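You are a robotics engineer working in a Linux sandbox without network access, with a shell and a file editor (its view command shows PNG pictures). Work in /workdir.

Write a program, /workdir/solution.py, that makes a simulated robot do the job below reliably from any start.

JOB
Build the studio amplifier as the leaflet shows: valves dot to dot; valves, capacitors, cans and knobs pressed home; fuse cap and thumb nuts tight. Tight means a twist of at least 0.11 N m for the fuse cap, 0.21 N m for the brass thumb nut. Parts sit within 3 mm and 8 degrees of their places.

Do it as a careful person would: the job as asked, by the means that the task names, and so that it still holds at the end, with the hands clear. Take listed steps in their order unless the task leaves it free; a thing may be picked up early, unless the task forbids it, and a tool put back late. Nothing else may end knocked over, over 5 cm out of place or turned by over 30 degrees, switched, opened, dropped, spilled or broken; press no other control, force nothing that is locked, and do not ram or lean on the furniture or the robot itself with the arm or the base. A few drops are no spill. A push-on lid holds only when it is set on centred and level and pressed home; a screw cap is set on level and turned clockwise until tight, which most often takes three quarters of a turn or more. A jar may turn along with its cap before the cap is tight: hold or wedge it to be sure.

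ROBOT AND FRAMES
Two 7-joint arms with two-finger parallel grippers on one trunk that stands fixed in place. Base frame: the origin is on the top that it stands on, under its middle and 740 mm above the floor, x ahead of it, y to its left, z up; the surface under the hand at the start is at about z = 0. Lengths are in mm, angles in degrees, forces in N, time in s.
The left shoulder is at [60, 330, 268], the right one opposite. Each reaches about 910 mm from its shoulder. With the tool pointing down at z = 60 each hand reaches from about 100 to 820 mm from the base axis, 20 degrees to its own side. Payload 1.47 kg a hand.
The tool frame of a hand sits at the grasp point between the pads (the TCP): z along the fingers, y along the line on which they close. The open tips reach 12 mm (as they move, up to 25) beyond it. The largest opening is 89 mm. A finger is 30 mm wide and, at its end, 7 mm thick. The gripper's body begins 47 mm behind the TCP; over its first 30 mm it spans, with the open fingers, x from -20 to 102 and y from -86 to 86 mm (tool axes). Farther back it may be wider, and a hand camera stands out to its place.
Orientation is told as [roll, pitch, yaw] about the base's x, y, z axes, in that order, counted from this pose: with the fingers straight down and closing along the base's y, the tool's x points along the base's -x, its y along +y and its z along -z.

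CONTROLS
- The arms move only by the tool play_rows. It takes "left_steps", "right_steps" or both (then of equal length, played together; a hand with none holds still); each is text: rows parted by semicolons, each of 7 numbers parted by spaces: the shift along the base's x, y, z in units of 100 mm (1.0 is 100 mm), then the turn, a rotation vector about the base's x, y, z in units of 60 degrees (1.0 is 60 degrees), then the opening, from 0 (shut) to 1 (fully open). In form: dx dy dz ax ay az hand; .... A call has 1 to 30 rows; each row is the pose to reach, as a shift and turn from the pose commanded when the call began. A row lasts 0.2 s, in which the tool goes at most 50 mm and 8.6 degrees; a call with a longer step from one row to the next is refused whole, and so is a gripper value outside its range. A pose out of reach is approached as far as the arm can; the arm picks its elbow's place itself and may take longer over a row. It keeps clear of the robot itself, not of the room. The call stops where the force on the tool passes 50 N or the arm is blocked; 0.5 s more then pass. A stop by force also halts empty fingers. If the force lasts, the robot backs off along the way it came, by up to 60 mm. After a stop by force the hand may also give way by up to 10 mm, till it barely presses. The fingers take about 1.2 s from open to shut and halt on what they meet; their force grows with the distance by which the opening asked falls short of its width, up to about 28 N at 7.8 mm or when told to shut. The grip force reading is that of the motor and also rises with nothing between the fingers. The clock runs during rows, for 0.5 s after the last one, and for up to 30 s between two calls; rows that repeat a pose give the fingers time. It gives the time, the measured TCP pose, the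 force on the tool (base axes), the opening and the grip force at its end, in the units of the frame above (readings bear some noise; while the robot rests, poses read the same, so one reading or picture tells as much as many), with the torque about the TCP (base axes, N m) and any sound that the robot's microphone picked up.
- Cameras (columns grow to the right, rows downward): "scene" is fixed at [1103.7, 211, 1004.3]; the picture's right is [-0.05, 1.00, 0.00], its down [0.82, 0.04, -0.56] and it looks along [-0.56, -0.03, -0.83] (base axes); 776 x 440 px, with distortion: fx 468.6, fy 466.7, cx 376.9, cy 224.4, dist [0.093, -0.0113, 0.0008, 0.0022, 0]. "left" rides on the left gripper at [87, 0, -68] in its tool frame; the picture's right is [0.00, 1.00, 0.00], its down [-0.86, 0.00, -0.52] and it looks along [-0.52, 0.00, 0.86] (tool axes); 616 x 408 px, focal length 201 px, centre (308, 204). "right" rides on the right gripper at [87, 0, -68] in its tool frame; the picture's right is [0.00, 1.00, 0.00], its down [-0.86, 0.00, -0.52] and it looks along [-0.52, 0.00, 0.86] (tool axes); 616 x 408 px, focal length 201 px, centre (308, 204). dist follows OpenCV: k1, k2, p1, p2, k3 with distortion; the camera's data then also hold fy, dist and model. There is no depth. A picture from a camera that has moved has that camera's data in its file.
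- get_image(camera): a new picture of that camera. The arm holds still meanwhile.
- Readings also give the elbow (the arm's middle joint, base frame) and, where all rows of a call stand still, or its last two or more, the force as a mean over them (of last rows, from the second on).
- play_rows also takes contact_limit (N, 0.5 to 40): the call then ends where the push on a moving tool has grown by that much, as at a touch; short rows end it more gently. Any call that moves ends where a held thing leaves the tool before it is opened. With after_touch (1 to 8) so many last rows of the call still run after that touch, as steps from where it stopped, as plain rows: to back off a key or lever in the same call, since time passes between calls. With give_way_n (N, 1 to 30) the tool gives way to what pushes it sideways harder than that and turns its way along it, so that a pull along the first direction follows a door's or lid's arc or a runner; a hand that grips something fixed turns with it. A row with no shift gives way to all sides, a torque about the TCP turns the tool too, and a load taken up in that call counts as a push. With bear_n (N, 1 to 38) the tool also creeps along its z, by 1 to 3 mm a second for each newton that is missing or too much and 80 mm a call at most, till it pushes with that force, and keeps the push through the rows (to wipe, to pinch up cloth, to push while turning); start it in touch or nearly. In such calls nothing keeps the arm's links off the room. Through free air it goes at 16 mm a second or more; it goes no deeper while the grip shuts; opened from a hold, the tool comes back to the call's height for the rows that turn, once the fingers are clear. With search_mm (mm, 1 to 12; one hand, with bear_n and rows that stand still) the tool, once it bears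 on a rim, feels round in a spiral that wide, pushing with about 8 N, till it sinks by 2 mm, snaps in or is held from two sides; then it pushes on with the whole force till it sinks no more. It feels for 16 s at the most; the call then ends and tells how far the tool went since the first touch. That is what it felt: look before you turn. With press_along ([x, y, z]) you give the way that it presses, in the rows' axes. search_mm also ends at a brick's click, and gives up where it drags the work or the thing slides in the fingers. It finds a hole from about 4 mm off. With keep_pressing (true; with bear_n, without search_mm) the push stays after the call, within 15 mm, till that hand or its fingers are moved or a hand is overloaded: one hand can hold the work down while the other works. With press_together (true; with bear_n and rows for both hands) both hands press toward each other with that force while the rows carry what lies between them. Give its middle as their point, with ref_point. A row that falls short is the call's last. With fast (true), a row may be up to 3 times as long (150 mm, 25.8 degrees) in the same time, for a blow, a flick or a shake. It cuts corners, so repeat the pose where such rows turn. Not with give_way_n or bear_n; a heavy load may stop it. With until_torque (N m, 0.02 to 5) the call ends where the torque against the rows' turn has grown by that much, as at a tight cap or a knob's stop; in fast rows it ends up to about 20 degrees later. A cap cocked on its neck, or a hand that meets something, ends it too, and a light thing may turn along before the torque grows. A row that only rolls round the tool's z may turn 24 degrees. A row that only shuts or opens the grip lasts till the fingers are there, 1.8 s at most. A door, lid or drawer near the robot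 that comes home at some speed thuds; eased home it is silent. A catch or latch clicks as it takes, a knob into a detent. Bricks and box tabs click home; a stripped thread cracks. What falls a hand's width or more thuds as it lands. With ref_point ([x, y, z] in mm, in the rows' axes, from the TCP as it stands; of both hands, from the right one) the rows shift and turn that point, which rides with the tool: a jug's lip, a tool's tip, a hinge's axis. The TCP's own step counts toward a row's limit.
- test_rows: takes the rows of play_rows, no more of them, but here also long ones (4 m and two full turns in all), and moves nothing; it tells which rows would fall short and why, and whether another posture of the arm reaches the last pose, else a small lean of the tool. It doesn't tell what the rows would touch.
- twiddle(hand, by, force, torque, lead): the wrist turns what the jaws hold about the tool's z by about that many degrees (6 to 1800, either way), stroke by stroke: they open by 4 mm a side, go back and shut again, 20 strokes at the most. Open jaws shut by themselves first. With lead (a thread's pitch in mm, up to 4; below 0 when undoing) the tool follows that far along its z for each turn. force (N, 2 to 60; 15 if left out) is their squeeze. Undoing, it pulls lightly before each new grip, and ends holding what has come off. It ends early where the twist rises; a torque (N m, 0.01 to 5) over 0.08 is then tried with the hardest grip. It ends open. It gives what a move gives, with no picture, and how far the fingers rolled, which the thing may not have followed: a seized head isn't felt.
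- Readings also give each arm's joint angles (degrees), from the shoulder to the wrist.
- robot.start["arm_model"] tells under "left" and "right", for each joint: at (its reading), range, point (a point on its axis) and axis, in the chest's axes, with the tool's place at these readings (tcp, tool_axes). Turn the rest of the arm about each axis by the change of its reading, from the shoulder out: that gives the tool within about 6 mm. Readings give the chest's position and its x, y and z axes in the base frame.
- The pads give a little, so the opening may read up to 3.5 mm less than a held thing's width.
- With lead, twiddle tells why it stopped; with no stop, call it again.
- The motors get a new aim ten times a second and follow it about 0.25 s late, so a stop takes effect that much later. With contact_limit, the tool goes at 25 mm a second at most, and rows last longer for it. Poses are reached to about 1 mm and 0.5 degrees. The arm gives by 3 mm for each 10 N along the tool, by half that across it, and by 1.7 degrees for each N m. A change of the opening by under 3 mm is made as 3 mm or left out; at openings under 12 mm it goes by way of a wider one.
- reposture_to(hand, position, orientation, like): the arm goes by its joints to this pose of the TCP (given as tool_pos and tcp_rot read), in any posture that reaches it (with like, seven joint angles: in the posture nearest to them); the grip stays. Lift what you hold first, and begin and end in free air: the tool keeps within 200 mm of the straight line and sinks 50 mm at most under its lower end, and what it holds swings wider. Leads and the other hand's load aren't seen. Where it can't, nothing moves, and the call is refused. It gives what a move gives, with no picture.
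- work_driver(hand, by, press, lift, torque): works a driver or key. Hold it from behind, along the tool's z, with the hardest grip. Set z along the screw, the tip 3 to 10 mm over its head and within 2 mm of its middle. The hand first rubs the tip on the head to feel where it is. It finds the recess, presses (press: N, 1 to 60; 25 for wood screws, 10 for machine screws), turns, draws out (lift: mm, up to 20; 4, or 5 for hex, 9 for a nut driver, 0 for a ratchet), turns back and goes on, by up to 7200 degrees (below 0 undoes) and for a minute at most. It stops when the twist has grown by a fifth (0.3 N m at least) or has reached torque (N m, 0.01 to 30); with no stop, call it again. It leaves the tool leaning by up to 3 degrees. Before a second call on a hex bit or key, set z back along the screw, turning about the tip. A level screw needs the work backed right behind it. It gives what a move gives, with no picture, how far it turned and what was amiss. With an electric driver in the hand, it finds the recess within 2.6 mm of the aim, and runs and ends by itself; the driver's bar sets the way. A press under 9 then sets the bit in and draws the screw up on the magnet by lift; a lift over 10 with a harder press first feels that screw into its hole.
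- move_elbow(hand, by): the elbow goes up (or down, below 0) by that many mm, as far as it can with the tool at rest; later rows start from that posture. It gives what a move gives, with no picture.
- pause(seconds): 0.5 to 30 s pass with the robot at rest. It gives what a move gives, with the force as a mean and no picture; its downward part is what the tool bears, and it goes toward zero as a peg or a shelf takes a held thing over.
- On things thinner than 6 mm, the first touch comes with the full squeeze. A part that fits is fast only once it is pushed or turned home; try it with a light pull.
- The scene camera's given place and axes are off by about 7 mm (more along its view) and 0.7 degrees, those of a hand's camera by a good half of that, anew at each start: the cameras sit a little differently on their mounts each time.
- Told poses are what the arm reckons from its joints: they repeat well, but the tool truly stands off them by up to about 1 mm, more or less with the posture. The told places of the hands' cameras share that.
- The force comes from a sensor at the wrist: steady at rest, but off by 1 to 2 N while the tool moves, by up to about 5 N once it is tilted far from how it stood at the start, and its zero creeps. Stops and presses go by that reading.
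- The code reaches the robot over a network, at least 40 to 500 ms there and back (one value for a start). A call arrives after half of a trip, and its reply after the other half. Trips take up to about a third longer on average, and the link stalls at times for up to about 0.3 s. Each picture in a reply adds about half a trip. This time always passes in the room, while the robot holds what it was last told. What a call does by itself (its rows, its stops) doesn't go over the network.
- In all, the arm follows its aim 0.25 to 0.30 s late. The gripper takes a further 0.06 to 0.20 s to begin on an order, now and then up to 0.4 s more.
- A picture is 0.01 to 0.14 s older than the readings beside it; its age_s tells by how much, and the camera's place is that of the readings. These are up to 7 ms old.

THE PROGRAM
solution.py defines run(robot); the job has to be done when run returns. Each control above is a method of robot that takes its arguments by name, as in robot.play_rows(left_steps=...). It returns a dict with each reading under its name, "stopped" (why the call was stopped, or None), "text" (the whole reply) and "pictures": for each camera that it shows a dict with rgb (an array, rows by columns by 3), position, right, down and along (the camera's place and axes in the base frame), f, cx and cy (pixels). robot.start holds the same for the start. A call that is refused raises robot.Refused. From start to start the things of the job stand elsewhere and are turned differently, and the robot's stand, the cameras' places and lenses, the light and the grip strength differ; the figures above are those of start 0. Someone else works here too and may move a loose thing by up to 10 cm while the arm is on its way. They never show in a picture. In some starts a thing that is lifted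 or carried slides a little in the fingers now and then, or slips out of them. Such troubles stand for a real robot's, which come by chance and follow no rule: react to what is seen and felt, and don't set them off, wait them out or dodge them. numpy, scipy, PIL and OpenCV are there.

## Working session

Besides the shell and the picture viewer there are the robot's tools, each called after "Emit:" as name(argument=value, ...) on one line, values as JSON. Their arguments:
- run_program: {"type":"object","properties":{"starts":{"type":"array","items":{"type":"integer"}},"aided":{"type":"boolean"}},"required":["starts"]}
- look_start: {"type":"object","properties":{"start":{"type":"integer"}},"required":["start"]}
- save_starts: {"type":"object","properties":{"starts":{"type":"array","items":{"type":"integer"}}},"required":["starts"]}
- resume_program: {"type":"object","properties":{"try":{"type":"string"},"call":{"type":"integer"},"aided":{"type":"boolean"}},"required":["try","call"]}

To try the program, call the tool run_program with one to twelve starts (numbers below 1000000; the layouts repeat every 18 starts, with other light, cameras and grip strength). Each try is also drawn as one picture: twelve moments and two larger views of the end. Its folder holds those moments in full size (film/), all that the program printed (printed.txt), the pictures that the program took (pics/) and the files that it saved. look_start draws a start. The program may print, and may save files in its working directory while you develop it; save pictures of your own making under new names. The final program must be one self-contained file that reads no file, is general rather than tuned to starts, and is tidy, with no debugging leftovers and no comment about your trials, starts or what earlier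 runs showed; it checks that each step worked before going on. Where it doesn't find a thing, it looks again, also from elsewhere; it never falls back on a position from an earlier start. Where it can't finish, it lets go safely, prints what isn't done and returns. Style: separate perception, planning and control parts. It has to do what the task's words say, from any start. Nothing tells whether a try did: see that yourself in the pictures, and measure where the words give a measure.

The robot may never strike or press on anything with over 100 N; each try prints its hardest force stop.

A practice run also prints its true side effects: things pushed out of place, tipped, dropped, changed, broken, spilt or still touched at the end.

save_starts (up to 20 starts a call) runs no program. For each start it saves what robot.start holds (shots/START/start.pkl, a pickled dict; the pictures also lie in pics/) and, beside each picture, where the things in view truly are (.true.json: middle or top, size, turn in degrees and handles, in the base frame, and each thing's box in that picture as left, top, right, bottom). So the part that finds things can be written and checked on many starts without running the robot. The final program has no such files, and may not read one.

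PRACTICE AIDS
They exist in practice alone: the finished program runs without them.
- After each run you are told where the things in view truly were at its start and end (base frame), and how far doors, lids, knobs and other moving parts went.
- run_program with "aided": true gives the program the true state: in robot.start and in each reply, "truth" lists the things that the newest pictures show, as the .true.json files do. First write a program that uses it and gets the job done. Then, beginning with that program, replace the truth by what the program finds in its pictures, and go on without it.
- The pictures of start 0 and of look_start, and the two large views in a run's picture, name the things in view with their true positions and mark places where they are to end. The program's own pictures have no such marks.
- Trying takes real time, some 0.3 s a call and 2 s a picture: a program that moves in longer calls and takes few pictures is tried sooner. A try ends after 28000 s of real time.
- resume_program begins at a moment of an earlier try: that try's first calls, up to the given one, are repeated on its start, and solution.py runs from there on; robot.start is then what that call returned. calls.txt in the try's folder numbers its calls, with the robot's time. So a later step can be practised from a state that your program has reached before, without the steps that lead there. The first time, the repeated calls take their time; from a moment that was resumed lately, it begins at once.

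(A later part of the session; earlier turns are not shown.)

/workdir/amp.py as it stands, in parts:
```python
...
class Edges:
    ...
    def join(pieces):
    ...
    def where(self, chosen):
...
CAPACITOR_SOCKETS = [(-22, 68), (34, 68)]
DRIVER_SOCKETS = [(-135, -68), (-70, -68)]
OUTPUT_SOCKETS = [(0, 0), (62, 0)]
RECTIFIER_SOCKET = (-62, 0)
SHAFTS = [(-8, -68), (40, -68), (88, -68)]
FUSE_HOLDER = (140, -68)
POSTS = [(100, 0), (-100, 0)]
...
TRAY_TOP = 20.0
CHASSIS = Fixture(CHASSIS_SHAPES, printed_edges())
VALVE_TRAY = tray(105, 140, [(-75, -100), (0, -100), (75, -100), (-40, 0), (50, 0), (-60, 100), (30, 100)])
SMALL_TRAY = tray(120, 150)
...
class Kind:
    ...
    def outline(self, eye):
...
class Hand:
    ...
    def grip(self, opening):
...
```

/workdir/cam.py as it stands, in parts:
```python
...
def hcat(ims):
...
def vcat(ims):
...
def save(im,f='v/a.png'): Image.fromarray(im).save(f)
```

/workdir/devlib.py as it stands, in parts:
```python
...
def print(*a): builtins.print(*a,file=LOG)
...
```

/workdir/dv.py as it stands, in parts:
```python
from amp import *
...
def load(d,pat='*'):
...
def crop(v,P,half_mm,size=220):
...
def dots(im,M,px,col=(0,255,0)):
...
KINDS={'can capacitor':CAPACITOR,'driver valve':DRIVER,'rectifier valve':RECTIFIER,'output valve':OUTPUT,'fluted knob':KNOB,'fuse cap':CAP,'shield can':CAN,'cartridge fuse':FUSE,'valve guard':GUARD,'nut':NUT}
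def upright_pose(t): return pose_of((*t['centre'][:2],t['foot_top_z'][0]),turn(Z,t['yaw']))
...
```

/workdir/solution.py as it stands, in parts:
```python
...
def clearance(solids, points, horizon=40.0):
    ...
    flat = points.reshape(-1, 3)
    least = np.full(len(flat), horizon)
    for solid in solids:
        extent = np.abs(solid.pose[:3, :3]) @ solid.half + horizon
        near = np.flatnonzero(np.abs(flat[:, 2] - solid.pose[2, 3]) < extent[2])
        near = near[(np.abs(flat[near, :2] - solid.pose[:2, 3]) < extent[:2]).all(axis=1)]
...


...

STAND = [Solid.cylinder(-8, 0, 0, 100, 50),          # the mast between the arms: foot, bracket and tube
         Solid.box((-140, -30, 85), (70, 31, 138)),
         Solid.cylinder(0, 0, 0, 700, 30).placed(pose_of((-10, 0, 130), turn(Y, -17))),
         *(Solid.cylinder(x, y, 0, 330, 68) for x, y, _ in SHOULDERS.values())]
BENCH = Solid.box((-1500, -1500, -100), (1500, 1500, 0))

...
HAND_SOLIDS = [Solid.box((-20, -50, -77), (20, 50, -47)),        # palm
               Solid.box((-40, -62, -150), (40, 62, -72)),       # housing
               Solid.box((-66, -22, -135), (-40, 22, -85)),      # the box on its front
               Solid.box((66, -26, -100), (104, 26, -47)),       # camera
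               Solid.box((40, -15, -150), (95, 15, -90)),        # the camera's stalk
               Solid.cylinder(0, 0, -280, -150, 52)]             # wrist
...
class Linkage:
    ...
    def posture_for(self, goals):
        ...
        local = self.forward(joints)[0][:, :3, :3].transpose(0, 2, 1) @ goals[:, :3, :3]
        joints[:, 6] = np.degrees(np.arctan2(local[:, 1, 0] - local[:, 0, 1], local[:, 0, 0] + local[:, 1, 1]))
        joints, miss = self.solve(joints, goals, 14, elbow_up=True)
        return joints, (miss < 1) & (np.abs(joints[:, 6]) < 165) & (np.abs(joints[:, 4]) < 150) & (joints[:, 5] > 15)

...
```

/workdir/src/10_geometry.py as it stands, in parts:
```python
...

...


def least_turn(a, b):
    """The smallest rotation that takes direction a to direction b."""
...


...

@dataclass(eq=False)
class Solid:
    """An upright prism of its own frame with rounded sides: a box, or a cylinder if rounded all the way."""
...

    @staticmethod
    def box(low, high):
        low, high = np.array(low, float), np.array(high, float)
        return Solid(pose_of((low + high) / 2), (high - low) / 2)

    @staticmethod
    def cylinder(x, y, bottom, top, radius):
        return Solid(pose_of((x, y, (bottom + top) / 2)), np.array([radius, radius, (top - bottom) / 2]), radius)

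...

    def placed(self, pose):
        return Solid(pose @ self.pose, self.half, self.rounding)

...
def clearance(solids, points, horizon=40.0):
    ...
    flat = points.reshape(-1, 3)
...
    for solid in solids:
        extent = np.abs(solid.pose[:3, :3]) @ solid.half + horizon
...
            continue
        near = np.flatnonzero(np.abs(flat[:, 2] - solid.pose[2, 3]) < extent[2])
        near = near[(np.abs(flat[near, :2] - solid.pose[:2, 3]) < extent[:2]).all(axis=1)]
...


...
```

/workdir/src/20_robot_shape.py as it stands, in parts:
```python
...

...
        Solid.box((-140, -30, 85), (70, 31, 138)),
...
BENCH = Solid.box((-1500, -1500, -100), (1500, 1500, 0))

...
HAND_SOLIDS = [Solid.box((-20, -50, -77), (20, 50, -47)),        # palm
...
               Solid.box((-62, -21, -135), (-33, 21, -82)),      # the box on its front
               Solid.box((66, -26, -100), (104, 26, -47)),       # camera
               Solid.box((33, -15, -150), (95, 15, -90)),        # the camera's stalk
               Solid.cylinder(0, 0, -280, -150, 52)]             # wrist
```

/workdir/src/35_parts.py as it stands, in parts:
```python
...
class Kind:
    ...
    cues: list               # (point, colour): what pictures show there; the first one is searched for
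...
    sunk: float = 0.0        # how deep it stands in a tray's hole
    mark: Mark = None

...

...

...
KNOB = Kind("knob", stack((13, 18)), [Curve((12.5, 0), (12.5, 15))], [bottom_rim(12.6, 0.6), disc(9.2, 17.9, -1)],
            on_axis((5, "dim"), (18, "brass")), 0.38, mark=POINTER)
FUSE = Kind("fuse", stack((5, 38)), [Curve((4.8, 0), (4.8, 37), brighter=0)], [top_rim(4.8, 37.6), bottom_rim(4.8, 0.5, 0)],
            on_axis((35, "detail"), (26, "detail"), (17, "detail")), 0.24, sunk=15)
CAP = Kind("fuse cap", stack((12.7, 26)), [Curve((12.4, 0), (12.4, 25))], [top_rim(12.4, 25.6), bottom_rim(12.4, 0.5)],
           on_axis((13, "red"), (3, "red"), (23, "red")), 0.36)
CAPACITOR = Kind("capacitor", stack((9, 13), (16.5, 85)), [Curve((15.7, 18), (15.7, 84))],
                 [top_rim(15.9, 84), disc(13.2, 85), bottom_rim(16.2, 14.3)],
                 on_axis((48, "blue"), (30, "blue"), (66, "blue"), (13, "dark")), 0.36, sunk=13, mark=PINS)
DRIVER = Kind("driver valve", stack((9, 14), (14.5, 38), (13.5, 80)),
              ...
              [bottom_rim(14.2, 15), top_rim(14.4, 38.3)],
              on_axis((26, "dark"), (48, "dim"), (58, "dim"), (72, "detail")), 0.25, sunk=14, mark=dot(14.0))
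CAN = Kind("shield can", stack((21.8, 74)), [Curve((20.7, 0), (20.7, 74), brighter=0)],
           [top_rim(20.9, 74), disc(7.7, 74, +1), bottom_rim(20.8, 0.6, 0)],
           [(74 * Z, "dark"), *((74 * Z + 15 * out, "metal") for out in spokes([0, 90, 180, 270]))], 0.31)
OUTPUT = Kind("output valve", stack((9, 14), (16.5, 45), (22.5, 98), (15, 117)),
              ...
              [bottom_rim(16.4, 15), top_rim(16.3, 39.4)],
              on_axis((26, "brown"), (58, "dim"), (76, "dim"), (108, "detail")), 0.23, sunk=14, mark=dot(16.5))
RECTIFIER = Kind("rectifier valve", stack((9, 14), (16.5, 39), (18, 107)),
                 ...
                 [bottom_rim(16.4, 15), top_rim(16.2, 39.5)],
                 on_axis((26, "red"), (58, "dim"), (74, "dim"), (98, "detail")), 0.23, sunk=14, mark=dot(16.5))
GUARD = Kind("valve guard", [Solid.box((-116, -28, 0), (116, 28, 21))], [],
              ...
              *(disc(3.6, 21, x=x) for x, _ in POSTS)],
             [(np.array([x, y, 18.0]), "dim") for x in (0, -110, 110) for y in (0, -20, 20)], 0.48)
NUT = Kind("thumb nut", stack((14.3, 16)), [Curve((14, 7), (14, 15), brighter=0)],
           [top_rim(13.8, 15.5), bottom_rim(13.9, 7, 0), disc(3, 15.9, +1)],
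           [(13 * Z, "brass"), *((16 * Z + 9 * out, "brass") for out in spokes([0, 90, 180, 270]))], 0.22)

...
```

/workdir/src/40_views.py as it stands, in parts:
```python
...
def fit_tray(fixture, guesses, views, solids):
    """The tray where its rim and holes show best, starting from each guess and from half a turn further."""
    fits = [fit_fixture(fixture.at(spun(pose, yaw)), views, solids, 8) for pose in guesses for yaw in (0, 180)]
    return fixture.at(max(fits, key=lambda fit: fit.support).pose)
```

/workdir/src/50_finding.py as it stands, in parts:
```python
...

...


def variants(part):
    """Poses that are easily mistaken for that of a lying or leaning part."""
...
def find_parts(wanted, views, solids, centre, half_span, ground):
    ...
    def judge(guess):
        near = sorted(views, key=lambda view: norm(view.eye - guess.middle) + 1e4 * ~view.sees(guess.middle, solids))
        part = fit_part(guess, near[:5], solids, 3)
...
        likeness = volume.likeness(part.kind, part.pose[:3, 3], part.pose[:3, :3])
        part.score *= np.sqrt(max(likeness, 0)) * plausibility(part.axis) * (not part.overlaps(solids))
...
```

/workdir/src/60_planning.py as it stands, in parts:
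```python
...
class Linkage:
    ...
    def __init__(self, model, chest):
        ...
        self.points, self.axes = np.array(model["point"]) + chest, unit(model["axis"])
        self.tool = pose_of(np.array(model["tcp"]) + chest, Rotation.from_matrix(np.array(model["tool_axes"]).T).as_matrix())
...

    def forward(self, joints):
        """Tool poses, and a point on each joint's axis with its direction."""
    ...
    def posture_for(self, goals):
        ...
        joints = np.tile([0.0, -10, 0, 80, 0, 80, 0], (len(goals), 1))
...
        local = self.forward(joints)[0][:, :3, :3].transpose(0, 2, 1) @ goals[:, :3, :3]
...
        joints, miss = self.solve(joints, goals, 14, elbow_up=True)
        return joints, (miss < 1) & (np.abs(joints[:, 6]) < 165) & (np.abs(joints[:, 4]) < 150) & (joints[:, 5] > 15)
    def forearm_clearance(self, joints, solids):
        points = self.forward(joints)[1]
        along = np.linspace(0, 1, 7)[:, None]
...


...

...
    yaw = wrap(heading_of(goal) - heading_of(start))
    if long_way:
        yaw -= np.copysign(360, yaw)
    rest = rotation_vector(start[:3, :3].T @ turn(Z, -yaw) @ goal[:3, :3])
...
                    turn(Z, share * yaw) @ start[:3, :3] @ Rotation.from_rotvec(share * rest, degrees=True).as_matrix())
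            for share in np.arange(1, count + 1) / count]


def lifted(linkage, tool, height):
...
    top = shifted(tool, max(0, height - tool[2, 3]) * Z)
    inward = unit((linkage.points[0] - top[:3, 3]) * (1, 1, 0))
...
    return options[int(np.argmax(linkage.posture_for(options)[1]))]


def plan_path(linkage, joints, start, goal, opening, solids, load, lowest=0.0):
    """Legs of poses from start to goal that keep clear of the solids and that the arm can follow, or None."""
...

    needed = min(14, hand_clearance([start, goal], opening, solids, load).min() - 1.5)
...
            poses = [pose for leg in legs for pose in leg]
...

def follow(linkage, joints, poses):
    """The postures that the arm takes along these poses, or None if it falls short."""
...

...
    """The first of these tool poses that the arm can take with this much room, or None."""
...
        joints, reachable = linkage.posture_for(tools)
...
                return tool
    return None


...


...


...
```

View /workdir/v/a.png

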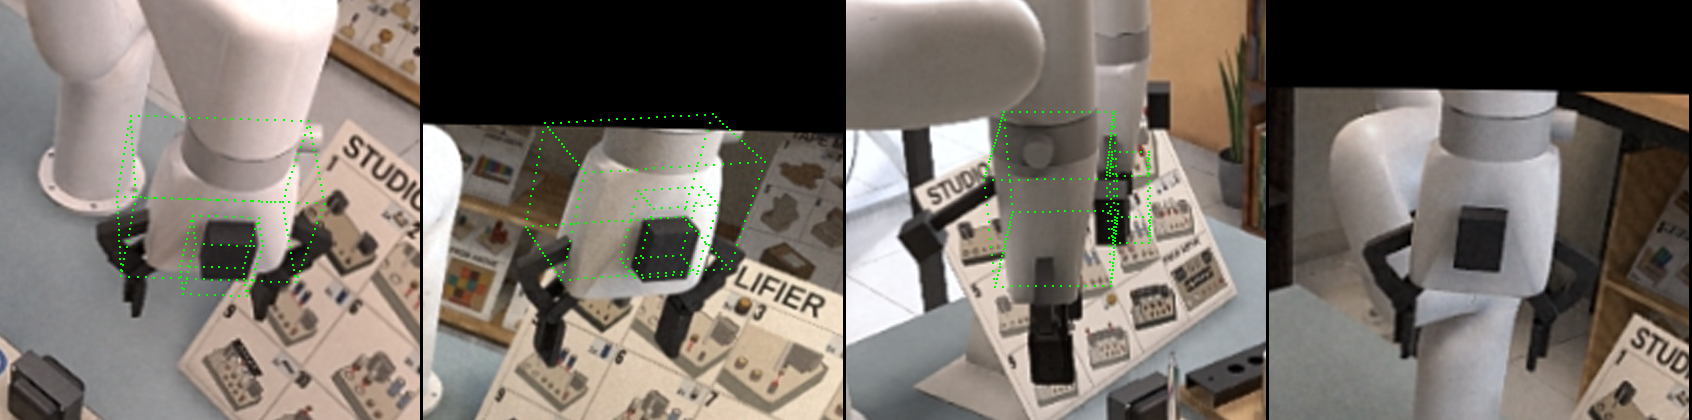

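```bash
cd /workdir; python - <<'E'
p='src/20_robot_shape.py';s=open(p).read()
s=s.replace('''STAND = [Solid.cylinder(-8, 0, 0, 100, 50),          # the mast between the arms: foot, bracket and tube
         Solid.box((-140, -30, 85), (70, 31, 138)),
         Solid.cylinder(0, 0, 0, 700, 30).placed(pose_of((-10, 0, 130), turn(Y, -17))),
         *(Solid.cylinder(x, y, 0, 330, 68) for x, y, _ in SHOULDERS.values())]
''','''MAST = [Solid.cylinder(-8, 0, 0, 100, 50),           # between the arms: foot, bracket and tube
        Solid.box((-140, -30, 85), (70, 31, 138)),
        Solid.cylinder(0, 0, 0, 700, 30).placed(pose_of((-10, 0, 130), turn(Y, -17)))]
COLUMNS = [Solid.cylinder(x, y, 0, 330, 68) for x, y, _ in SHOULDERS.values()]
''')
s=s.replace('Solid.box((-40, -62, -150), (40, 62, -72)),       # housing','Solid.box((-33, -54, -150), (33, 54, -72)),       # housing')
s=s.replace('Solid.box((-66, -22, -135), (-40, 22, -85)),      # the box','Solid.box((-62, -21, -135), (-33, 21, -82)),      # the box')
s=s.replace('Solid.box((40, -15, -150), (95, 15, -90)), ','Solid.box((33, -15, -150), (95, 15, -90)), ')
open(p,'w').write(s)

p='src/10_geometry.py';s=open(p).read()
s=s.replace('''@dataclass
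class Solid:''','''@dataclass(eq=False)
class Solid:''')
s=s.replace('''    def placed(self, pose):
        return Solid(pose''','''    @staticmethod
    def rod(start, end, radius):
        pose = pose_of(start, least_turn(Z, end - start))
        return Solid.cylinder(0, 0, -radius, norm(end - start) + radius, radius).placed(pose)

    def placed(self, pose):
        return Solid(pose''')
s=s.replace('''    least = np.full(len(flat), horizon)
    for solid in solids:
        extent = np.abs(solid.pose[:3, :3]) @ solid.half + horizon
''','''    least = np.full(len(flat), float(horizon))
    low, high = flat.min(axis=0, initial=np.inf), flat.max(axis=0, initial=-np.inf)
    for solid in solids:
        extent = np.abs(solid.pose[:3, :3]) @ solid.half + horizon
        if (solid.pose[:3, 3] + extent < low).any() or (solid.pose[:3, 3] - extent > high).any():
            continue
''')
s=s.replace('''def least_turn(a, b):''','''def spun(pose, angle):
    """The pose turned about its own z."""
    return pose @ pose_of(axes=turn(Z, angle))


def least_turn(a, b):''')
open(p,'w').write(s)

p='src/40_views.py';s=open(p).read()
s=s.replace('fixture.at(pose @ pose_of(axes=turn(Z, yaw))), views, solids, 8)\n            for pose in guesses for yaw in (0, 180)]','fixture.at(spun(pose, yaw)), views, solids, 8) for pose in guesses for yaw in (0, 180)]')
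open(p,'w').write(s)

p='src/35_parts.py';s=open(p).read()
s=s.replace('''    sunk: float = 0.0  ''','''    shows: float             # the least share of its outline that a close picture of it shows
    sunk: float = 0.0  ''')
for a,b in [('(18, "brass")), mark','(18, "brass")), 0.38, mark'),('(17, "detail")), sunk','(17, "detail")), 0.24, sunk'),('(23, "red")))','(23, "red")), 0.36)'),
 ('(13, "dark")), sunk','(13, "dark")), 0.36, sunk'),('(72, "detail")), sunk','(72, "detail")), 0.25, sunk'),('"metal") for out in spokes([0, 90, 180, 270]))])','"metal") for out in spokes([0, 90, 180, 270]))], 0.31)'),
 ('(108, "detail")), sunk','(108, "detail")), 0.23, sunk'),('(98, "detail")), sunk','(98, "detail")), 0.23, sunk'),('for y in (0, -20, 20)])','for y in (0, -20, 20)], 0.48)'),('"brass") for out in spokes([0, 90, 180, 270]))])','"brass") for out in spokes([0, 90, 180, 270]))], 0.22)')]:
    assert a in s,a; s=s.replace(a,b)
s=s.rstrip('\n')+'''

STOCK = {VALVE_TRAY: [CAPACITOR, DRIVER, OUTPUT] * 2 + [RECTIFIER],
         SMALL_TRAY: [KNOB] * 3 + [FUSE, CAP, GUARD] + [CAN, NUT] * 2}

'''
open(p,'w').write(s)

p='src/50_finding.py';s=open(p).read()
s=s.replace("        part.detail = (part.score, likeness, guess.score)\n","").replace("    find_parts.candidates = candidates; find_parts.volume = volume\n","")
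s=s.replace("    read_mark.detail = plainness[best]\n","")
s=s.replace('''        part = fit_part(guess, near[:5], solids, 3)
''','''        part = fit_part(guess, near[:5], solids, 3)
        if 0.97 < part.axis[2] < 0.9999:
            return Part(part.kind, part.pose, 0.0)
''')
s=s.replace('''def variants(part):''','''def fit_held(part, tool, pivot, view, solids):
    """A part in the fingers where it fits a view best. It may have slid between the pads or swung about them."""
    (x, y, z), pivot = tool[:3, :3].T, pivot - part.pose[:3, 3]
    fits = [fit_outline(part.kind.outline, part.pose, [view], solids,
                        freedom([slid * x, 0.4 * y, slid * z], [1.4 * slid * y, 0.4 * x, 0.4 * z], pivot), reaches)
            for slid, reaches in ((1, (5, 3)), (6, (14, 8, 4, 3)))]
    fit = fits[fits[1].support > 1.2 * fits[0].support]
    return Part(part.kind, fit.pose, fit.support)


def variants(part):''')
open(p,'w').write(s)
E
cat > src/55_bench.py <<'E'
# ======================================================================================================================
# Perception: what is known of the bench
# ======================================================================================================================

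class Bench:
    """The chassis, the trays and the parts where they were last seen."""

    def __init__(self):
        self.chassis = None
        self.trays = {}          # by their models
        self.loose = []
        self.fitted = []         # in the chassis' frame

    @property
    def fixtures(self):
        return [self.chassis, *self.trays.values()] if self.chassis else []

    @property
    def assembly(self):
        return [Part(part.kind, self.chassis.pose @ part.pose) for part in self.fitted]

    def solids(self, without=None):
        things = [*self.fixtures, *self.assembly, *(part for part in self.loose if part is not without)]
        return [BENCH, *MAST, *COLUMNS, *(solid for thing in things for solid in thing.solids)]

    def obstacles(self, without=None):
        """The solids, and the room that the hands keep out of: all that is low till both trays have been surveyed,
        and then the strip behind the work where the leaflet leans."""
        if len(self.trays) < len(STOCK):
            return [*self.solids(), Solid.box((-200, -900, 0), (1200, 900, 195))]
        valves, small = self.trays[VALVE_TRAY], self.trays[SMALL_TRAY]
        along = small.pose[:3, 3] - valves.pose[:3, 3]
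        frame = pose_of(valves.pose[:3, 3] + along / 2, turn(Z, bearing(along)))
        rear = unplace(frame, small.solids[0].skin(300))[:, 1].max()
        strip = Solid.box((-120, 0, -20), (norm(along) / 2 + 270, 60, 310))
        return [*self.solids(without), strip.placed(frame @ pose_of((rear + 45) * Y, turn(X, -28)))]

    def ground(self, points):
        """The height of what parts would rest on at these points."""
        level = np.zeros(len(points))
        for fixture in self.fixtures:
            level[fixture.solids[0].distance(points * (1, 1, 0) + Z) < 0] = fixture.top
        return level

    def missing(self, held=()):
        kinds = [kind for kinds in STOCK.values() for kind in kinds]
        for part in [*self.loose, *self.fitted, *held]:
            kinds.remove(part.kind)
        return kinds

    def add(self, part):
        """Takes in a part that was found. Till its mark is read, it counts as packed square to its tray."""
        tray = min(self.trays.values(), key=lambda tray: norm(tray.pose[:3, 3] - part.middle))
        if not part.upright:
            level = unplace(part.pose, part.pose[:3, 3] + np.cross(Z, part.axis))
            part.pose = spun(part.pose, bearing(level) - 90)
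        elif part.kind is not GUARD:
            part.pose = pose_of(part.pose[:3, 3], tray.pose[:3, :3])
        self.loose.append(part)

E
python - <<'E'
p='/workdir/src/60_planning.py';s=open(p).read()
s=s.replace('''        joints[:, 0] = bearing(wrist.T)
''','''        joints[:, 0] = bearing(wrist.T) * np.sign(self.axes[0, 2])
''')
s=s.replace('''        joints[:, 6] = np.degrees(np.arctan2(local[:, 1, 0] - local[:, 0, 1], local[:, 0, 0] + local[:, 1, 1]))
''','''        joints[:, 6] = self.roll * np.degrees(np.arctan2(local[:, 1, 0] - local[:, 0, 1], local[:, 0, 0] + local[:, 1, 1]))
''')
s=s.replace('''.T).as_matrix())

    def forward''','''.T).as_matrix())
        self.roll = np.sign(self.axes[6] @ self.tool[:3, 2])

    def forward''')
s=s.replace('''        along = np.linspace(0, 1, 7)[:, None]
        return clearance(solids, points[:, None, 3] * (1 - along) + points[:, None, 5] * along, 100).min(axis=1) - 55
''','''        along = np.linspace(0, 1, 7)[:, None]
        forearm = points[:, None, 3] * (1 - along) + points[:, None, 5] * along
        return clearance([solid for solid in solids if solid not in COLUMNS], forearm, 80).min(axis=1) - 55
''')
i=s.index('def glide(');j=s.index('def follow(')
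s=s[:i]+'''def glide(start, goal, stride, swing, long_way=False, round_about=None):
    """Evenly spaced poses from after the start to the goal, turning about the vertical by the short or the long way,
    along a straight line or an arc round a point."""
    yaw = wrap(heading_of(goal) - heading_of(start))
    if long_way:
        yaw -= np.copysign(360, yaw)
    rest = rotation_vector(start[:3, :3].T @ turn(Z, -yaw) @ goal[:3, :3])
    centre = np.zeros(3) if round_about is None else round_about
    near, far = start[:3, 3] - centre, goal[:3, 3] - centre
    arc = 0 if round_about is None else bearing(far) - bearing(near)
    far = turn(Z, -arc) @ far
    length = np.hypot(norm(far - near), np.radians(arc) * max(norm(near[:2]), norm(far[:2])))
    count = max(1, int(np.ceil(max(length / stride, np.hypot(yaw, norm(rest)) / swing))))
    return [pose_of(centre + turn(Z, share * arc) @ (near + share * (far - near)),
                    turn(Z, share * yaw) @ start[:3, :3] @ Rotation.from_rotvec(share * rest, degrees=True).as_matrix())
            for share in np.arange(1, count + 1) / count]


def lifted(linkage, tool, height):
    """The pose raised to a height, and drawn toward the shoulder or pushed from it if it is out of reach there."""
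    top = shifted(tool, max(0, height - tool[2, 3]) * Z)
    inward = unit((linkage.points[0] - top[:3, 3]) * (1, 1, 0))
    options = [shifted(top, distance * inward) for distance in (0, 20, -30, 45, -60, 80, -100, 120)]
    return options[int(np.argmax(linkage.posture_for(options)[1]))]


def plan_path(linkage, joints, start, goal, opening, solids, load, lowest=0.0):
    """Legs of poses from start to goal that keep clear of the solids and that the arm can follow, or None."""
    def routes():
        if lowest <= min(start[2, 3], goal[2, 3]):
            yield [goal]
        for height in max(start[2, 3], goal[2, 3], lowest) + np.array([0, 50, 110, 190]):
            yield [lifted(linkage, start, height), lifted(linkage, goal, height), goal]

    needed = min(14, hand_clearance([start, goal], opening, solids, load).min() - 1.5)
    for corners in routes():
        for long_way in (False, True):
            legs = [glide(here, there, 22, 9, long_way and abs(wrap(heading_of(there) - heading_of(here))) > 1,
                          linkage.points[0])
                    for here, there in zip([start] + corners, corners) if not np.allclose(here, there)]
            poses = [pose for leg in legs for pose in leg]
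            if not poses:
                return []
            postures = follow(linkage, joints, poses)
            if postures is not None:
                if (linkage.forearm_clearance(postures, solids).min() > 0
                        and hand_clearance(poses, opening, solids, load).min() >= needed):
                    return legs
                break
    return None


'''+s[j:]
i=s.index('def first_free(')
s=s[:i]+'''def first_free(linkage, tools, opening, solids, room=15, load=()):
    """The first of these tool poses that the arm can take with this much room, or None."""
    if len(tools):
        joints, reachable = linkage.posture_for(tools)
        for tool in np.array(tools)[reachable & (linkage.forearm_clearance(joints, solids) > 12)]:
            if hand_clearance([tool], opening, solids, load)[0] >= room:
                return tool
    return None


def fanned(angle, step, count):
    """An angle, followed by its neighbours on either side."""
    return angle + step * np.array(sorted(range(-count, count + 1), key=abs))


def overviews(centre, heading, distance):
    """Poses from which a hand's camera sees the surroundings of a point, the best first."""
    return [camera_on(centre, distance, angle, elevation, lean)
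            for elevation, lean in ((66, 0), (75, 0), (70, -10), (66, 14), (84, -10)) for angle in fanned(heading, 15, 2)]


def close_ups(point, heading, solids):
    """Poses from which a hand's camera sees a point from nearby and aslant, the best first."""
    options = [(abs(angle - heading) / 15 + abs(elevation - 47) / 8 + (distance - 165) / 25 + aside / 25,
                camera_on(point, distance, angle, elevation, 90 - elevation - aside))
               for angle, elevation, distance, aside in product(fanned(heading, 18, 4), (37, 47, 57, 68), (165, 205, 250), (8, 30))]
    tools = np.array([tool for _, tool in sorted(options, key=lambda option: option[0])])
    eyes = tools[:, :3, :3] @ CAMERA_IN_TOOL + tools[:, :3, 3]
    return tools[free_range(solids, point, eyes) > norm(eyes - point)]

'''
open(p,'w').write(s)
E
cat > src/65_grasps.py <<'E'
# ======================================================================================================================
# Planning: grasps and places
# ======================================================================================================================

SPINS = np.arange(0, 360, 10)
EITHER_WAY = (0, 180)
STANDOFF = 85.0


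@dataclass
class Handling:
    """How a kind of part is held and put in. The last three are heights of its foot over the chassis."""
    width: float             # between the pads
    hold: float              # the height on the part at which the pads take it
    inset: float             # how far the fingertips reach past that point
    lean: float              # how far the tool may lean while it puts the part in
    turns: tuple             # the ways round in which it fits
    clear: float             # nothing of its socket is higher than this
    strands: float           # where it stops if it misses the socket
    seat: float              # where it is let go


HANDLING = {KNOB: Handling(25.5, 12, 8, 30, (0,), 66, 66, 53),
            FUSE: Handling(10, 32, 7, 30, tuple(SPINS), 77, 77, 59),
            CAP: Handling(25, 17, 9, 30, tuple(SPINS), 90, 77, 73),
            CAPACITOR: Handling(32, 68, 16, 0, EITHER_WAY, 50, 50, 37),
            DRIVER: Handling(26.5, 57, 16, 0, (0,), 59, 50, 36),
            CAN: Handling(42.5, 56, 16, 20, EITHER_WAY, 116, 59, 50),
            OUTPUT: Handling(45, 79, 19, 0, (0,), 50, 50, 36),
            RECTIFIER: Handling(36, 75, 17, 0, (0,), 50, 50, 36),
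            GUARD: Handling(56, 13, 7.5, 20, EITHER_WAY, 170, 164, 153),
            NUT: Handling(28, 11, 6, 20, tuple(SPINS), 183, 183, 178)}


@dataclass
class Place:
    """Where a part is to be put on a fixture, with heights of its foot as in Handling."""
    fixture: Fixture
    at: tuple
    turns: tuple
    clear: float
    strands: float
    seat: float

    def pose(self, height, angle=0):
        return self.fixture.pose @ pose_of((*self.at, height), turn(Z, angle))


def socket_for(kind, at, bench):
    handling = HANDLING[kind]
    return Place(bench.chassis, at, handling.turns, handling.clear, handling.strands, handling.seat)


def resting_places(part, bench, shoulder):
    """Free places on the trays where a part can be stood upright: holes for parts with pins, else flat spots."""
    if part.kind in STOCK[VALVE_TRAY]:
        tray, sunk = bench.trays[VALVE_TRAY], part.kind.sunk
        spots = tray.holes
    else:
        tray, sunk = bench.trays[SMALL_TRAY], 0
        spots = product((-60, 0, 60) if part.kind is not GUARD else (0,), range(-110, 111, 44))
    turns = EITHER_WAY if part.kind is GUARD else tuple(SPINS)
    places = [Place(tray, at, turns, TRAY_TOP, TRAY_TOP, TRAY_TOP - sunk) for at in spots]
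    solids = bench.solids(without=part)
    free = [spot for spot in places if clearance(solids, np.concatenate(
        [solid.placed(spot.pose(TRAY_TOP + 10)).skin(10) for solid in part.kind.solids])).min() > 9]
    return sorted(free, key=lambda spot: abs(norm(spot.pose(0)[:2, 3] - shoulder[:2]) - 450))[:5]


@dataclass
class Grasp:
    side: str
    grip: np.ndarray         # the tool's pose in the part's frame
    place: Place
    cost: float


def grip_on(kind, spin, pitch, retreat=0.0):
    handling, axes = HANDLING[kind], tool_axes(spin, pitch)
    return pose_of(handling.hold * Z - (fingertip(handling.width) - handling.inset + retreat) * axes[:, 2], axes)


def backed(tools, distance):
    """Tool poses moved as nearly upward as they can go without the pads touching what lies between them."""
    tools = np.array(tools)
    closing = tools[..., :3, 1]
    tools[..., :3, 3] += distance * unit(Z - closing[..., 2:] * closing)
    return tools


def tightness(linkage, tools, openings, solids):
    """How tight it is to come down to each tool pose and move the fingers there; infinite where it can't be done."""
    joints, fine = linkage.posture_for(np.concatenate([tools, backed(tools, STANDOFF)]))
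    fine = fine.reshape(2, -1).all(axis=0) & (linkage.forearm_clearance(joints[:len(tools)], solids) > 5)
    room = np.full(len(tools), 10.0)
    for opening, rise in [*product(openings, [0]), *product([max(openings)], (9, 35, 65))]:
        if fine.any():
            found = hand_clearance(backed(tools[fine], rise), opening, solids)
            room[fine] = np.minimum(room[fine], found if rise else 10)
            fine[fine] = found >= (2.5 if rise else 1.2)
    return np.where(fine, (10 - room) ** 2 / 6, np.inf)


def placing_tightness(linkage, tools, kind, solids):
    width = HANDLING[kind].width
    return tightness(linkage, tools, (width, width + 9), solids)


def plan_grasp(part, places, pitches, linkages, solids):
    """The easiest grasp by which the part can be taken and put in one of the places, or None.
    The linkages are given by side, the preferred arm first."""
    kind, handling, best = part.kind, HANDLING[part.kind], None
    spin_cost = np.zeros(len(SPINS))
    if kind is GUARD:
        spin_cost[SPINS % 180 != 0] = np.inf
    elif kind.mark and kind.mark.normal[2] == 0 and part.upright:
        spin_cost = 6 * ramp(abs(wrap(SPINS - 90)), 20, 70) ** 2          # keeps the dot in the camera's sight
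    ideal = 0 if part.axis[2] > 0.5 else 50
    choices = [(8 * rank + abs(abs(pitch) - ideal) / 3, side, pitch) for rank, side in enumerate(linkages) for pitch in pitches]
    for prior, side, pitch in sorted(choices):
        slant = np.radians(abs(pitch))
        for retreat in np.arange(0, handling.inset + 7.5 * np.sin(slant) - 3 * np.cos(slant), 2.5):
            if best and prior + retreat / 8 >= best.cost:
                break
            grips = np.array([grip_on(kind, spin, pitch, retreat) for spin in SPINS])
            picks, cost = part.pose @ grips, spin_cost + prior + retreat / 8
            cost += np.where((picks[:, 2, 2] < -0.2) & (abs(picks[:, 2, 1]) < (0.5 if part.axis[2] > 0.5 else 0.08)),
                             30 * abs(picks[:, 2, 1]), np.inf)
            if np.isinf(cost).all():
                break
            usable = np.isfinite(cost)
            cost[usable] += tightness(linkages[side], picks[usable], (handling.width, handling.width + 14), solids)
            if np.isinf(cost).all():
                continue
            for spot in places:
                seats = spot.pose(spot.seat) @ grips
                seat_cost = placing_tightness(linkages[side], seats, kind, solids)
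                ends = (np.arange(len(SPINS))[:, None] + np.array(spot.turns) // 10) % len(SPINS)
                headings = [np.array([heading_of(tool) for tool in tools]) for tools in (picks, seats)]
                total = cost + (seat_cost[ends] + abs(wrap(headings[1][ends] - headings[0][:, None])) / 120).min(axis=1)
                if total.min() < (best.cost if best else np.inf):
                    best = Grasp(side, grips[total.argmin()], spot, total.min())
                if best and best.cost < cost.min() + 1.5:
                    break
    return best


def plan_turn(linkage, tool, load, spot, solids):
    """Which way round to put a held part in a place, or None if no way leaves room for the hand."""
    seats = np.array([spot.pose(spot.seat, angle) @ inverse(load.pose) for angle in spot.turns])
    cost = placing_tightness(linkage, seats, load.kind, solids)
    cost += np.array([abs(wrap(heading_of(seat) - heading_of(tool))) for seat in seats]) / 120
    return spot.turns[int(cost.argmin())] if np.isfinite(cost.min()) else None


def plan_strokes(linkage, centre, width, solids):
    """The headings between which a hand that points down at this place can turn furthest, the larger one first."""
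    tools = np.array([pose_of(centre, tool_axes(heading)) for heading in SPINS])
    joints, free = linkage.posture_for(tools)
    free &= (abs(joints[:, 6]) < 145) & (hand_clearance(backed(tools, 4), width + 10, solids) > 4)
    spans = [int(np.argmin(np.roll(free, -first))) for first in range(len(SPINS))]
    first = int(np.argmax(spans))
    return SPINS[first] + 10 * (spans[first] - 1), SPINS[first]


def rest_pose(side):
    outward = np.sign(SHOULDERS[side][1])
    return pose_of((470, outward * 620, 420), tool_axes(-outward * 30))


def showing_poses(side):
    """Poses high over the bench in which a hand points what it holds toward the other arm's side."""
    toward = -90 * np.sign(SHOULDERS[side][1])
    return [pose_of((x, -toward * 0.7, 450), tool_axes(toward * share, 55)) for x, share in product((470, 540, 400), (1, 0.8))]


def facing_poses(part):
    """Poses from which a hand's camera sees the foot of a part that the other hand shows."""
    return [camera_on(place(part.pose, 8 * Z), distance, angle, elevation, 90 - elevation - 12)
            for distance, elevation, angle in product((135, 160), (0, 10), fanned(bearing(part.axis), 12, 1))]

E
./mk.sh; sed -i 's/from amp import \*/from amp import *\nSTAND=MAST+COLUMNS/' dv.py
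cat > lay.py <<'E'
from dv import *
def layout(s):
    "bench of a layout from the truth files"
    T={}
    for c in ['scene','left','right']:
        for t in json.load(open(f'shots/{s}/pics/000_{c}.true.json'))['things']: T[(t['name'],tuple(t['centre']))]=t
    tr=list(T.values());b=Bench();st=pickle.load(open(f'shots/{s}/start.pkl','rb'))
    ch=[t for t in tr if 'chassis' in t['name']][0];b.chassis=CHASSIS.at(upright_pose(ch))
    cap=[t for t in tr if t['name']=='fuse cap'][0];R=turn(Z,cap['yaw']);ST=pose_of(np.array(cap['centre'])*(1,1,0)-R@(90,-110,0),R)
    holed=[t for t in tr if t['name'] in('output valve','can capacitor') and t['tilt']<3 and 3<t['foot_top_z'][0]<10]
    cp=min([t for t in holed if 'capac' in t['name']],key=lambda t:t['centre'][0]);R=turn(Z,cp['yaw'])
    b.trays={VALVE_TRAY:VALVE_TRAY.at(pose_of(np.array(cp['centre'])*(1,1,0)-R@(-40,0,0),R)),SMALL_TRAY:SMALL_TRAY.at(ST)}
    for t in with_nuts(tr):
        K=KINDS.get(t['name'])
        if not K: continue
        if t['tilt']<3: b.loose.append(Part(K,upright_pose(t)))
        else:
            ways=[]
            for yaw in range(0,360,1):
                R=turn(Z,yaw)@turn(Y,t['tilt']);p=Part(K,pose_of(np.array(t['centre'])-R@(0,0,K.height/2),R));ways.append(p)
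            v=[View(st['pictures'][c],Mount()) for c in('scene','right')]
            p=max((fit_part(p,v,b.solids(),2.5) for p in ways[::8]),key=lambda p:p.score*(not p.overlaps(b.solids())))
            R=turn(Z,bearing(p.axis))@turn(Y,t['tilt']);b.add(Part(K,pose_of(np.array(t['centre'])-R@(0,0,K.height/2),R)))
    L={s:Linkage(st['arm_model'][s],np.array(st['chest position'])) for s in('left','right')}
    return b,L,st
STEPS_=[(KNOB,a) for a in SHAFTS]+[(FUSE,FUSE_HOLDER),(CAP,FUSE_HOLDER)]+[(CAPACITOR,a) for a in CAPACITOR_SOCKETS]+[(DRIVER,a) for a in DRIVER_SOCKETS]+[(CAN,a) for a in DRIVER_SOCKETS]+[(RECTIFIER,RECTIFIER_SOCKET),(OUTPUT,OUTPUT_SOCKETS[1]),(OUTPUT,OUTPUT_SOCKETS[0]),(GUARD,(0,0))]+[(NUT,a) for a in POSTS]
if __name__=='__main__':
  for s in map(int,sys.argv[1:]):
    b,L,st=layout(s);o=[];t0=time.time()
    for K,at in STEPS_:
        c=[p for p in b.loose if p.kind is K]
        if not c: o.append(K.name[:3]+'?');continue
        p=max(c,key=lambda p:p.upright);H=HANDLING[K];sides=['right','left'] if K in STOCK[VALVE_TRAY] else ['left','right'];LL={k:L[k] for k in sides}
        for tries in range(2):
            t1=time.time();sock=socket_for(K,at,b);sol=b.obstacles(p)
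            g=plan_grasp(p,[sock],fanned(0,10,int(H.lean//10)),LL,sol) if p.upright else None
            if not g: g=plan_grasp(p,resting_places(p,b,SHOULDERS[sides[0]]),fanned(0,10,8),LL,sol)
            if not g: o.append(f'{K.name[:3]} FAIL{p.middle.round()}{p.axis}');break
            pitch=angle_between(g.grip[:3,2],-Z);odd=g.side!=sides[0] or pitch>1 or g.cost>3 or g.place is not sock or time.time()-t1>3
            if odd:o.append(f"{K.name[:3]}{'' if g.place is sock else '>'+str(g.place.at)} {g.side[0]} s{heading_of(g.grip):.0f} p{pitch:.0f} c{g.cost:.0f}"+(f" {time.time()-t1:.0f}s" if time.time()-t1>3 else ''))
            if g.place is sock: break
            p.pose=g.place.pose(g.place.seat)
        b.loose.remove(p);b.fitted.append(Part(K,pose_of((*at,{GUARD:150,NUT:171,CAP:68,FUSE:52}.get(K,H.seat)))))
        if K in(CAP,NUT) and s in(0,16): o.append(str(np.array(plan_strokes(L['left'],(sock.pose(H.seat-5)@grip_on(K,0,0))[:3,3],H.width,[q for q in b.obstacles() if norm(q.pose[:3,3]-b.assembly[-1].solids[0].pose[:3,3])>1]))))
    print(s,f'{time.time()-t0:.0f}s',' | '.join(o),flush=True)
E
export OMP_NUM_THREADS=1 OPENBLAS_NUM_THREADS=1; (python lay.py 0 1 2 3 4 5 6 7 8 > o1.txt 2>&1 &  python lay.py 9 10 11 12 13 14 15 16 17 > o2.txt 2>&1; wait); cat o1.txt o2.txt
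```

```text
0 6s kno l s-150 p10 c3 | fus l s-260 p10 c3 | fus l s-170 p20 c7 | [300  20] | cap l s0 p0 c8 | rec r s-220 p0 c14 | out r s-220 p0 c5 | out r s-150 p0 c7 | [300  20] | [280   0]
1 5s kno l s-150 p10 c3 | fus l s-260 p10 c3 | fus l s-170 p20 c7 | cap>(75, -100) r s0 p50 c2 | rec r s-210 p0 c7 | out r s-220 p0 c5 | out r s-150 p0 c6
2 5s fus l s-220 p10 c3 | fus l s-260 p10 c3 | rec r s30 p0 c6 | out r s-220 p0 c5 | out r s-150 p0 c6
3 7s fus l s80 p10 c3 | cap>(75, -100) r s0 p50 c2 | dri>(75, -100) r s-180 p80 c20 | rec r s-210 p0 c6 | out r s-220 p0 c5 | out r s-150 p0 c6
4 7s fus l s90 p10 c3 | cap l s0 p0 c8 | cap>(75, -100) r s-180 p70 c9 | dri>(75, -100) r s-180 p60 c5 | rec FAIL[90. 69. 18.][-1.    0.09  0.  ] | out r s-220 p0 c5 | out r s-150 p0 c7
5 6s fus l s-210 p10 c3 | cap>(0, -100) l s-180 p70 c17 | rec r s-210 p0 c6 | out r s-220 p0 c5 | out r s-140 p0 c8
6 5s fus l s-260 p10 c3 | fus l s-200 p10 c3 | dri>(75, -100) r s0 p60 c6 | rec r s-210 p0 c7 | out r s-220 p0 c5 | out r s-140 p0 c7
7 4s fus l s-210 p10 c3 | cap>(0, -100) r s0 p50 c3 | dri l s70 p0 c8 | rec r s-210 p0 c6 | out r s-220 p0 c5 | out r s-220 p0 c5
8 5s kno l s-170 p10 c7 | fus l s-250 p10 c3 | fus l s-180 p20 c7 | dri l s70 p0 c8 | rec r s-20 p0 c7 | out r s-220 p0 c5 | out r s-150 p0 c6
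9 7s kno l s-170 p10 c7 | fus l s90 p10 c3 | fus l s-180 p20 c7 | cap FAIL[ 300. -266.   16.][0.91 0.42 0.  ] | rec r s-210 p0 c6 | out r s-220 p0 c5 | out r s-140 p0 c7
10 9s fus l s-260 p10 c3 | cap l s-240 p0 c8 | cap>(75, -100) r s10 p30 c19 4s | rec r s30 p0 c7 | out r s-220 p0 c5 | out r s-150 p0 c7
11 4s fus l s-210 p10 c3 | dri l s70 p0 c8 | rec r s30 p0 c7 | out r s-220 p0 c5 | out r s40 p0 c4
12 7s kno l s-170 p20 c7 | fus l s90 p10 c3 | fus l s-190 p20 c7 | dri l s-250 p0 c8 | dri>(75, -100) r s0 p60 c5 | rec FAIL[82. 66. 18.][-0.86 -0.5   0.  ] | out r s-220 p0 c5 | out r s-150 p0 c6
13 10s fus l s90 p10 c3 | cap FAIL[ 374. -183.   16.][-0.79 -0.61  0.  ] | dri l s90 p0 c8 | dri l s70 p0 c9 | rec>(75, -100) r s0 p30 c14 4s | rec r s-210 p0 c5 | out r s-220 p0 c5 | out r s-150 p0 c7
14 4s kno l s-150 p10 c3 | fus l s-220 p10 c3 | rec r s-160 p0 c7 | out r s-220 p0 c5 | out r s-150 p0 c6
15 4s fus l s-200 p10 c3 | dri l s70 p0 c8 | rec r s-210 p0 c6 | out r s-220 p0 c5 | out r s40 p0 c3
16 9s kno l s-160 p10 c4 | fus l s-230 p10 c3 | fus l s-230 p20 c7 | [230   0] | dri FAIL[420. -80.  14.][ 0.61  0.79 -0.03] | rec r s-210 p0 c5 | out r s-220 p0 c6 | out r s-150 p0 c7 | [290  10] | [300  20]
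17 5s kno l s-150 p10 c3 | fus l s-260 p10 c3 | fus l s-170 p20 c7 | cap>(75, -100) r s0 p50 c2 | dri l s70 p0 c8 | rec r s-210 p0 c5 | out r s-220 p0 c5 | out r s-220 p0 c5
```

```bash
cd /workdir; cat > t.py <<'E'
from lay import *
ims=[];ims2=[]
for s,K in((4,RECTIFIER),(12,RECTIFIER),(9,CAPACITOR),(13,CAPACITOR),(16,DRIVER)):
    b,L,st=layout(s);p=[p for p in b.loose if p.kind is K and not p.upright][0]
    for c,o in(('scene',ims),('right',ims2)):
        v=View(st['pictures'][c],Mount());im,M=crop(v,p.middle,150,300)
        dots(im,M,v.project(place(p.pose,K.outline(unplace(p.pose,v.eye)).points))[::3]);dots(im,M,v.project(place(p.pose,np.arange(K.height,K.height+40,2)[:,None]*Z)),(255,0,0));o.append(im)
save(vcat([hcat(ims),hcat(ims2)]))
E
python t.py
```

```text
(no output)
```

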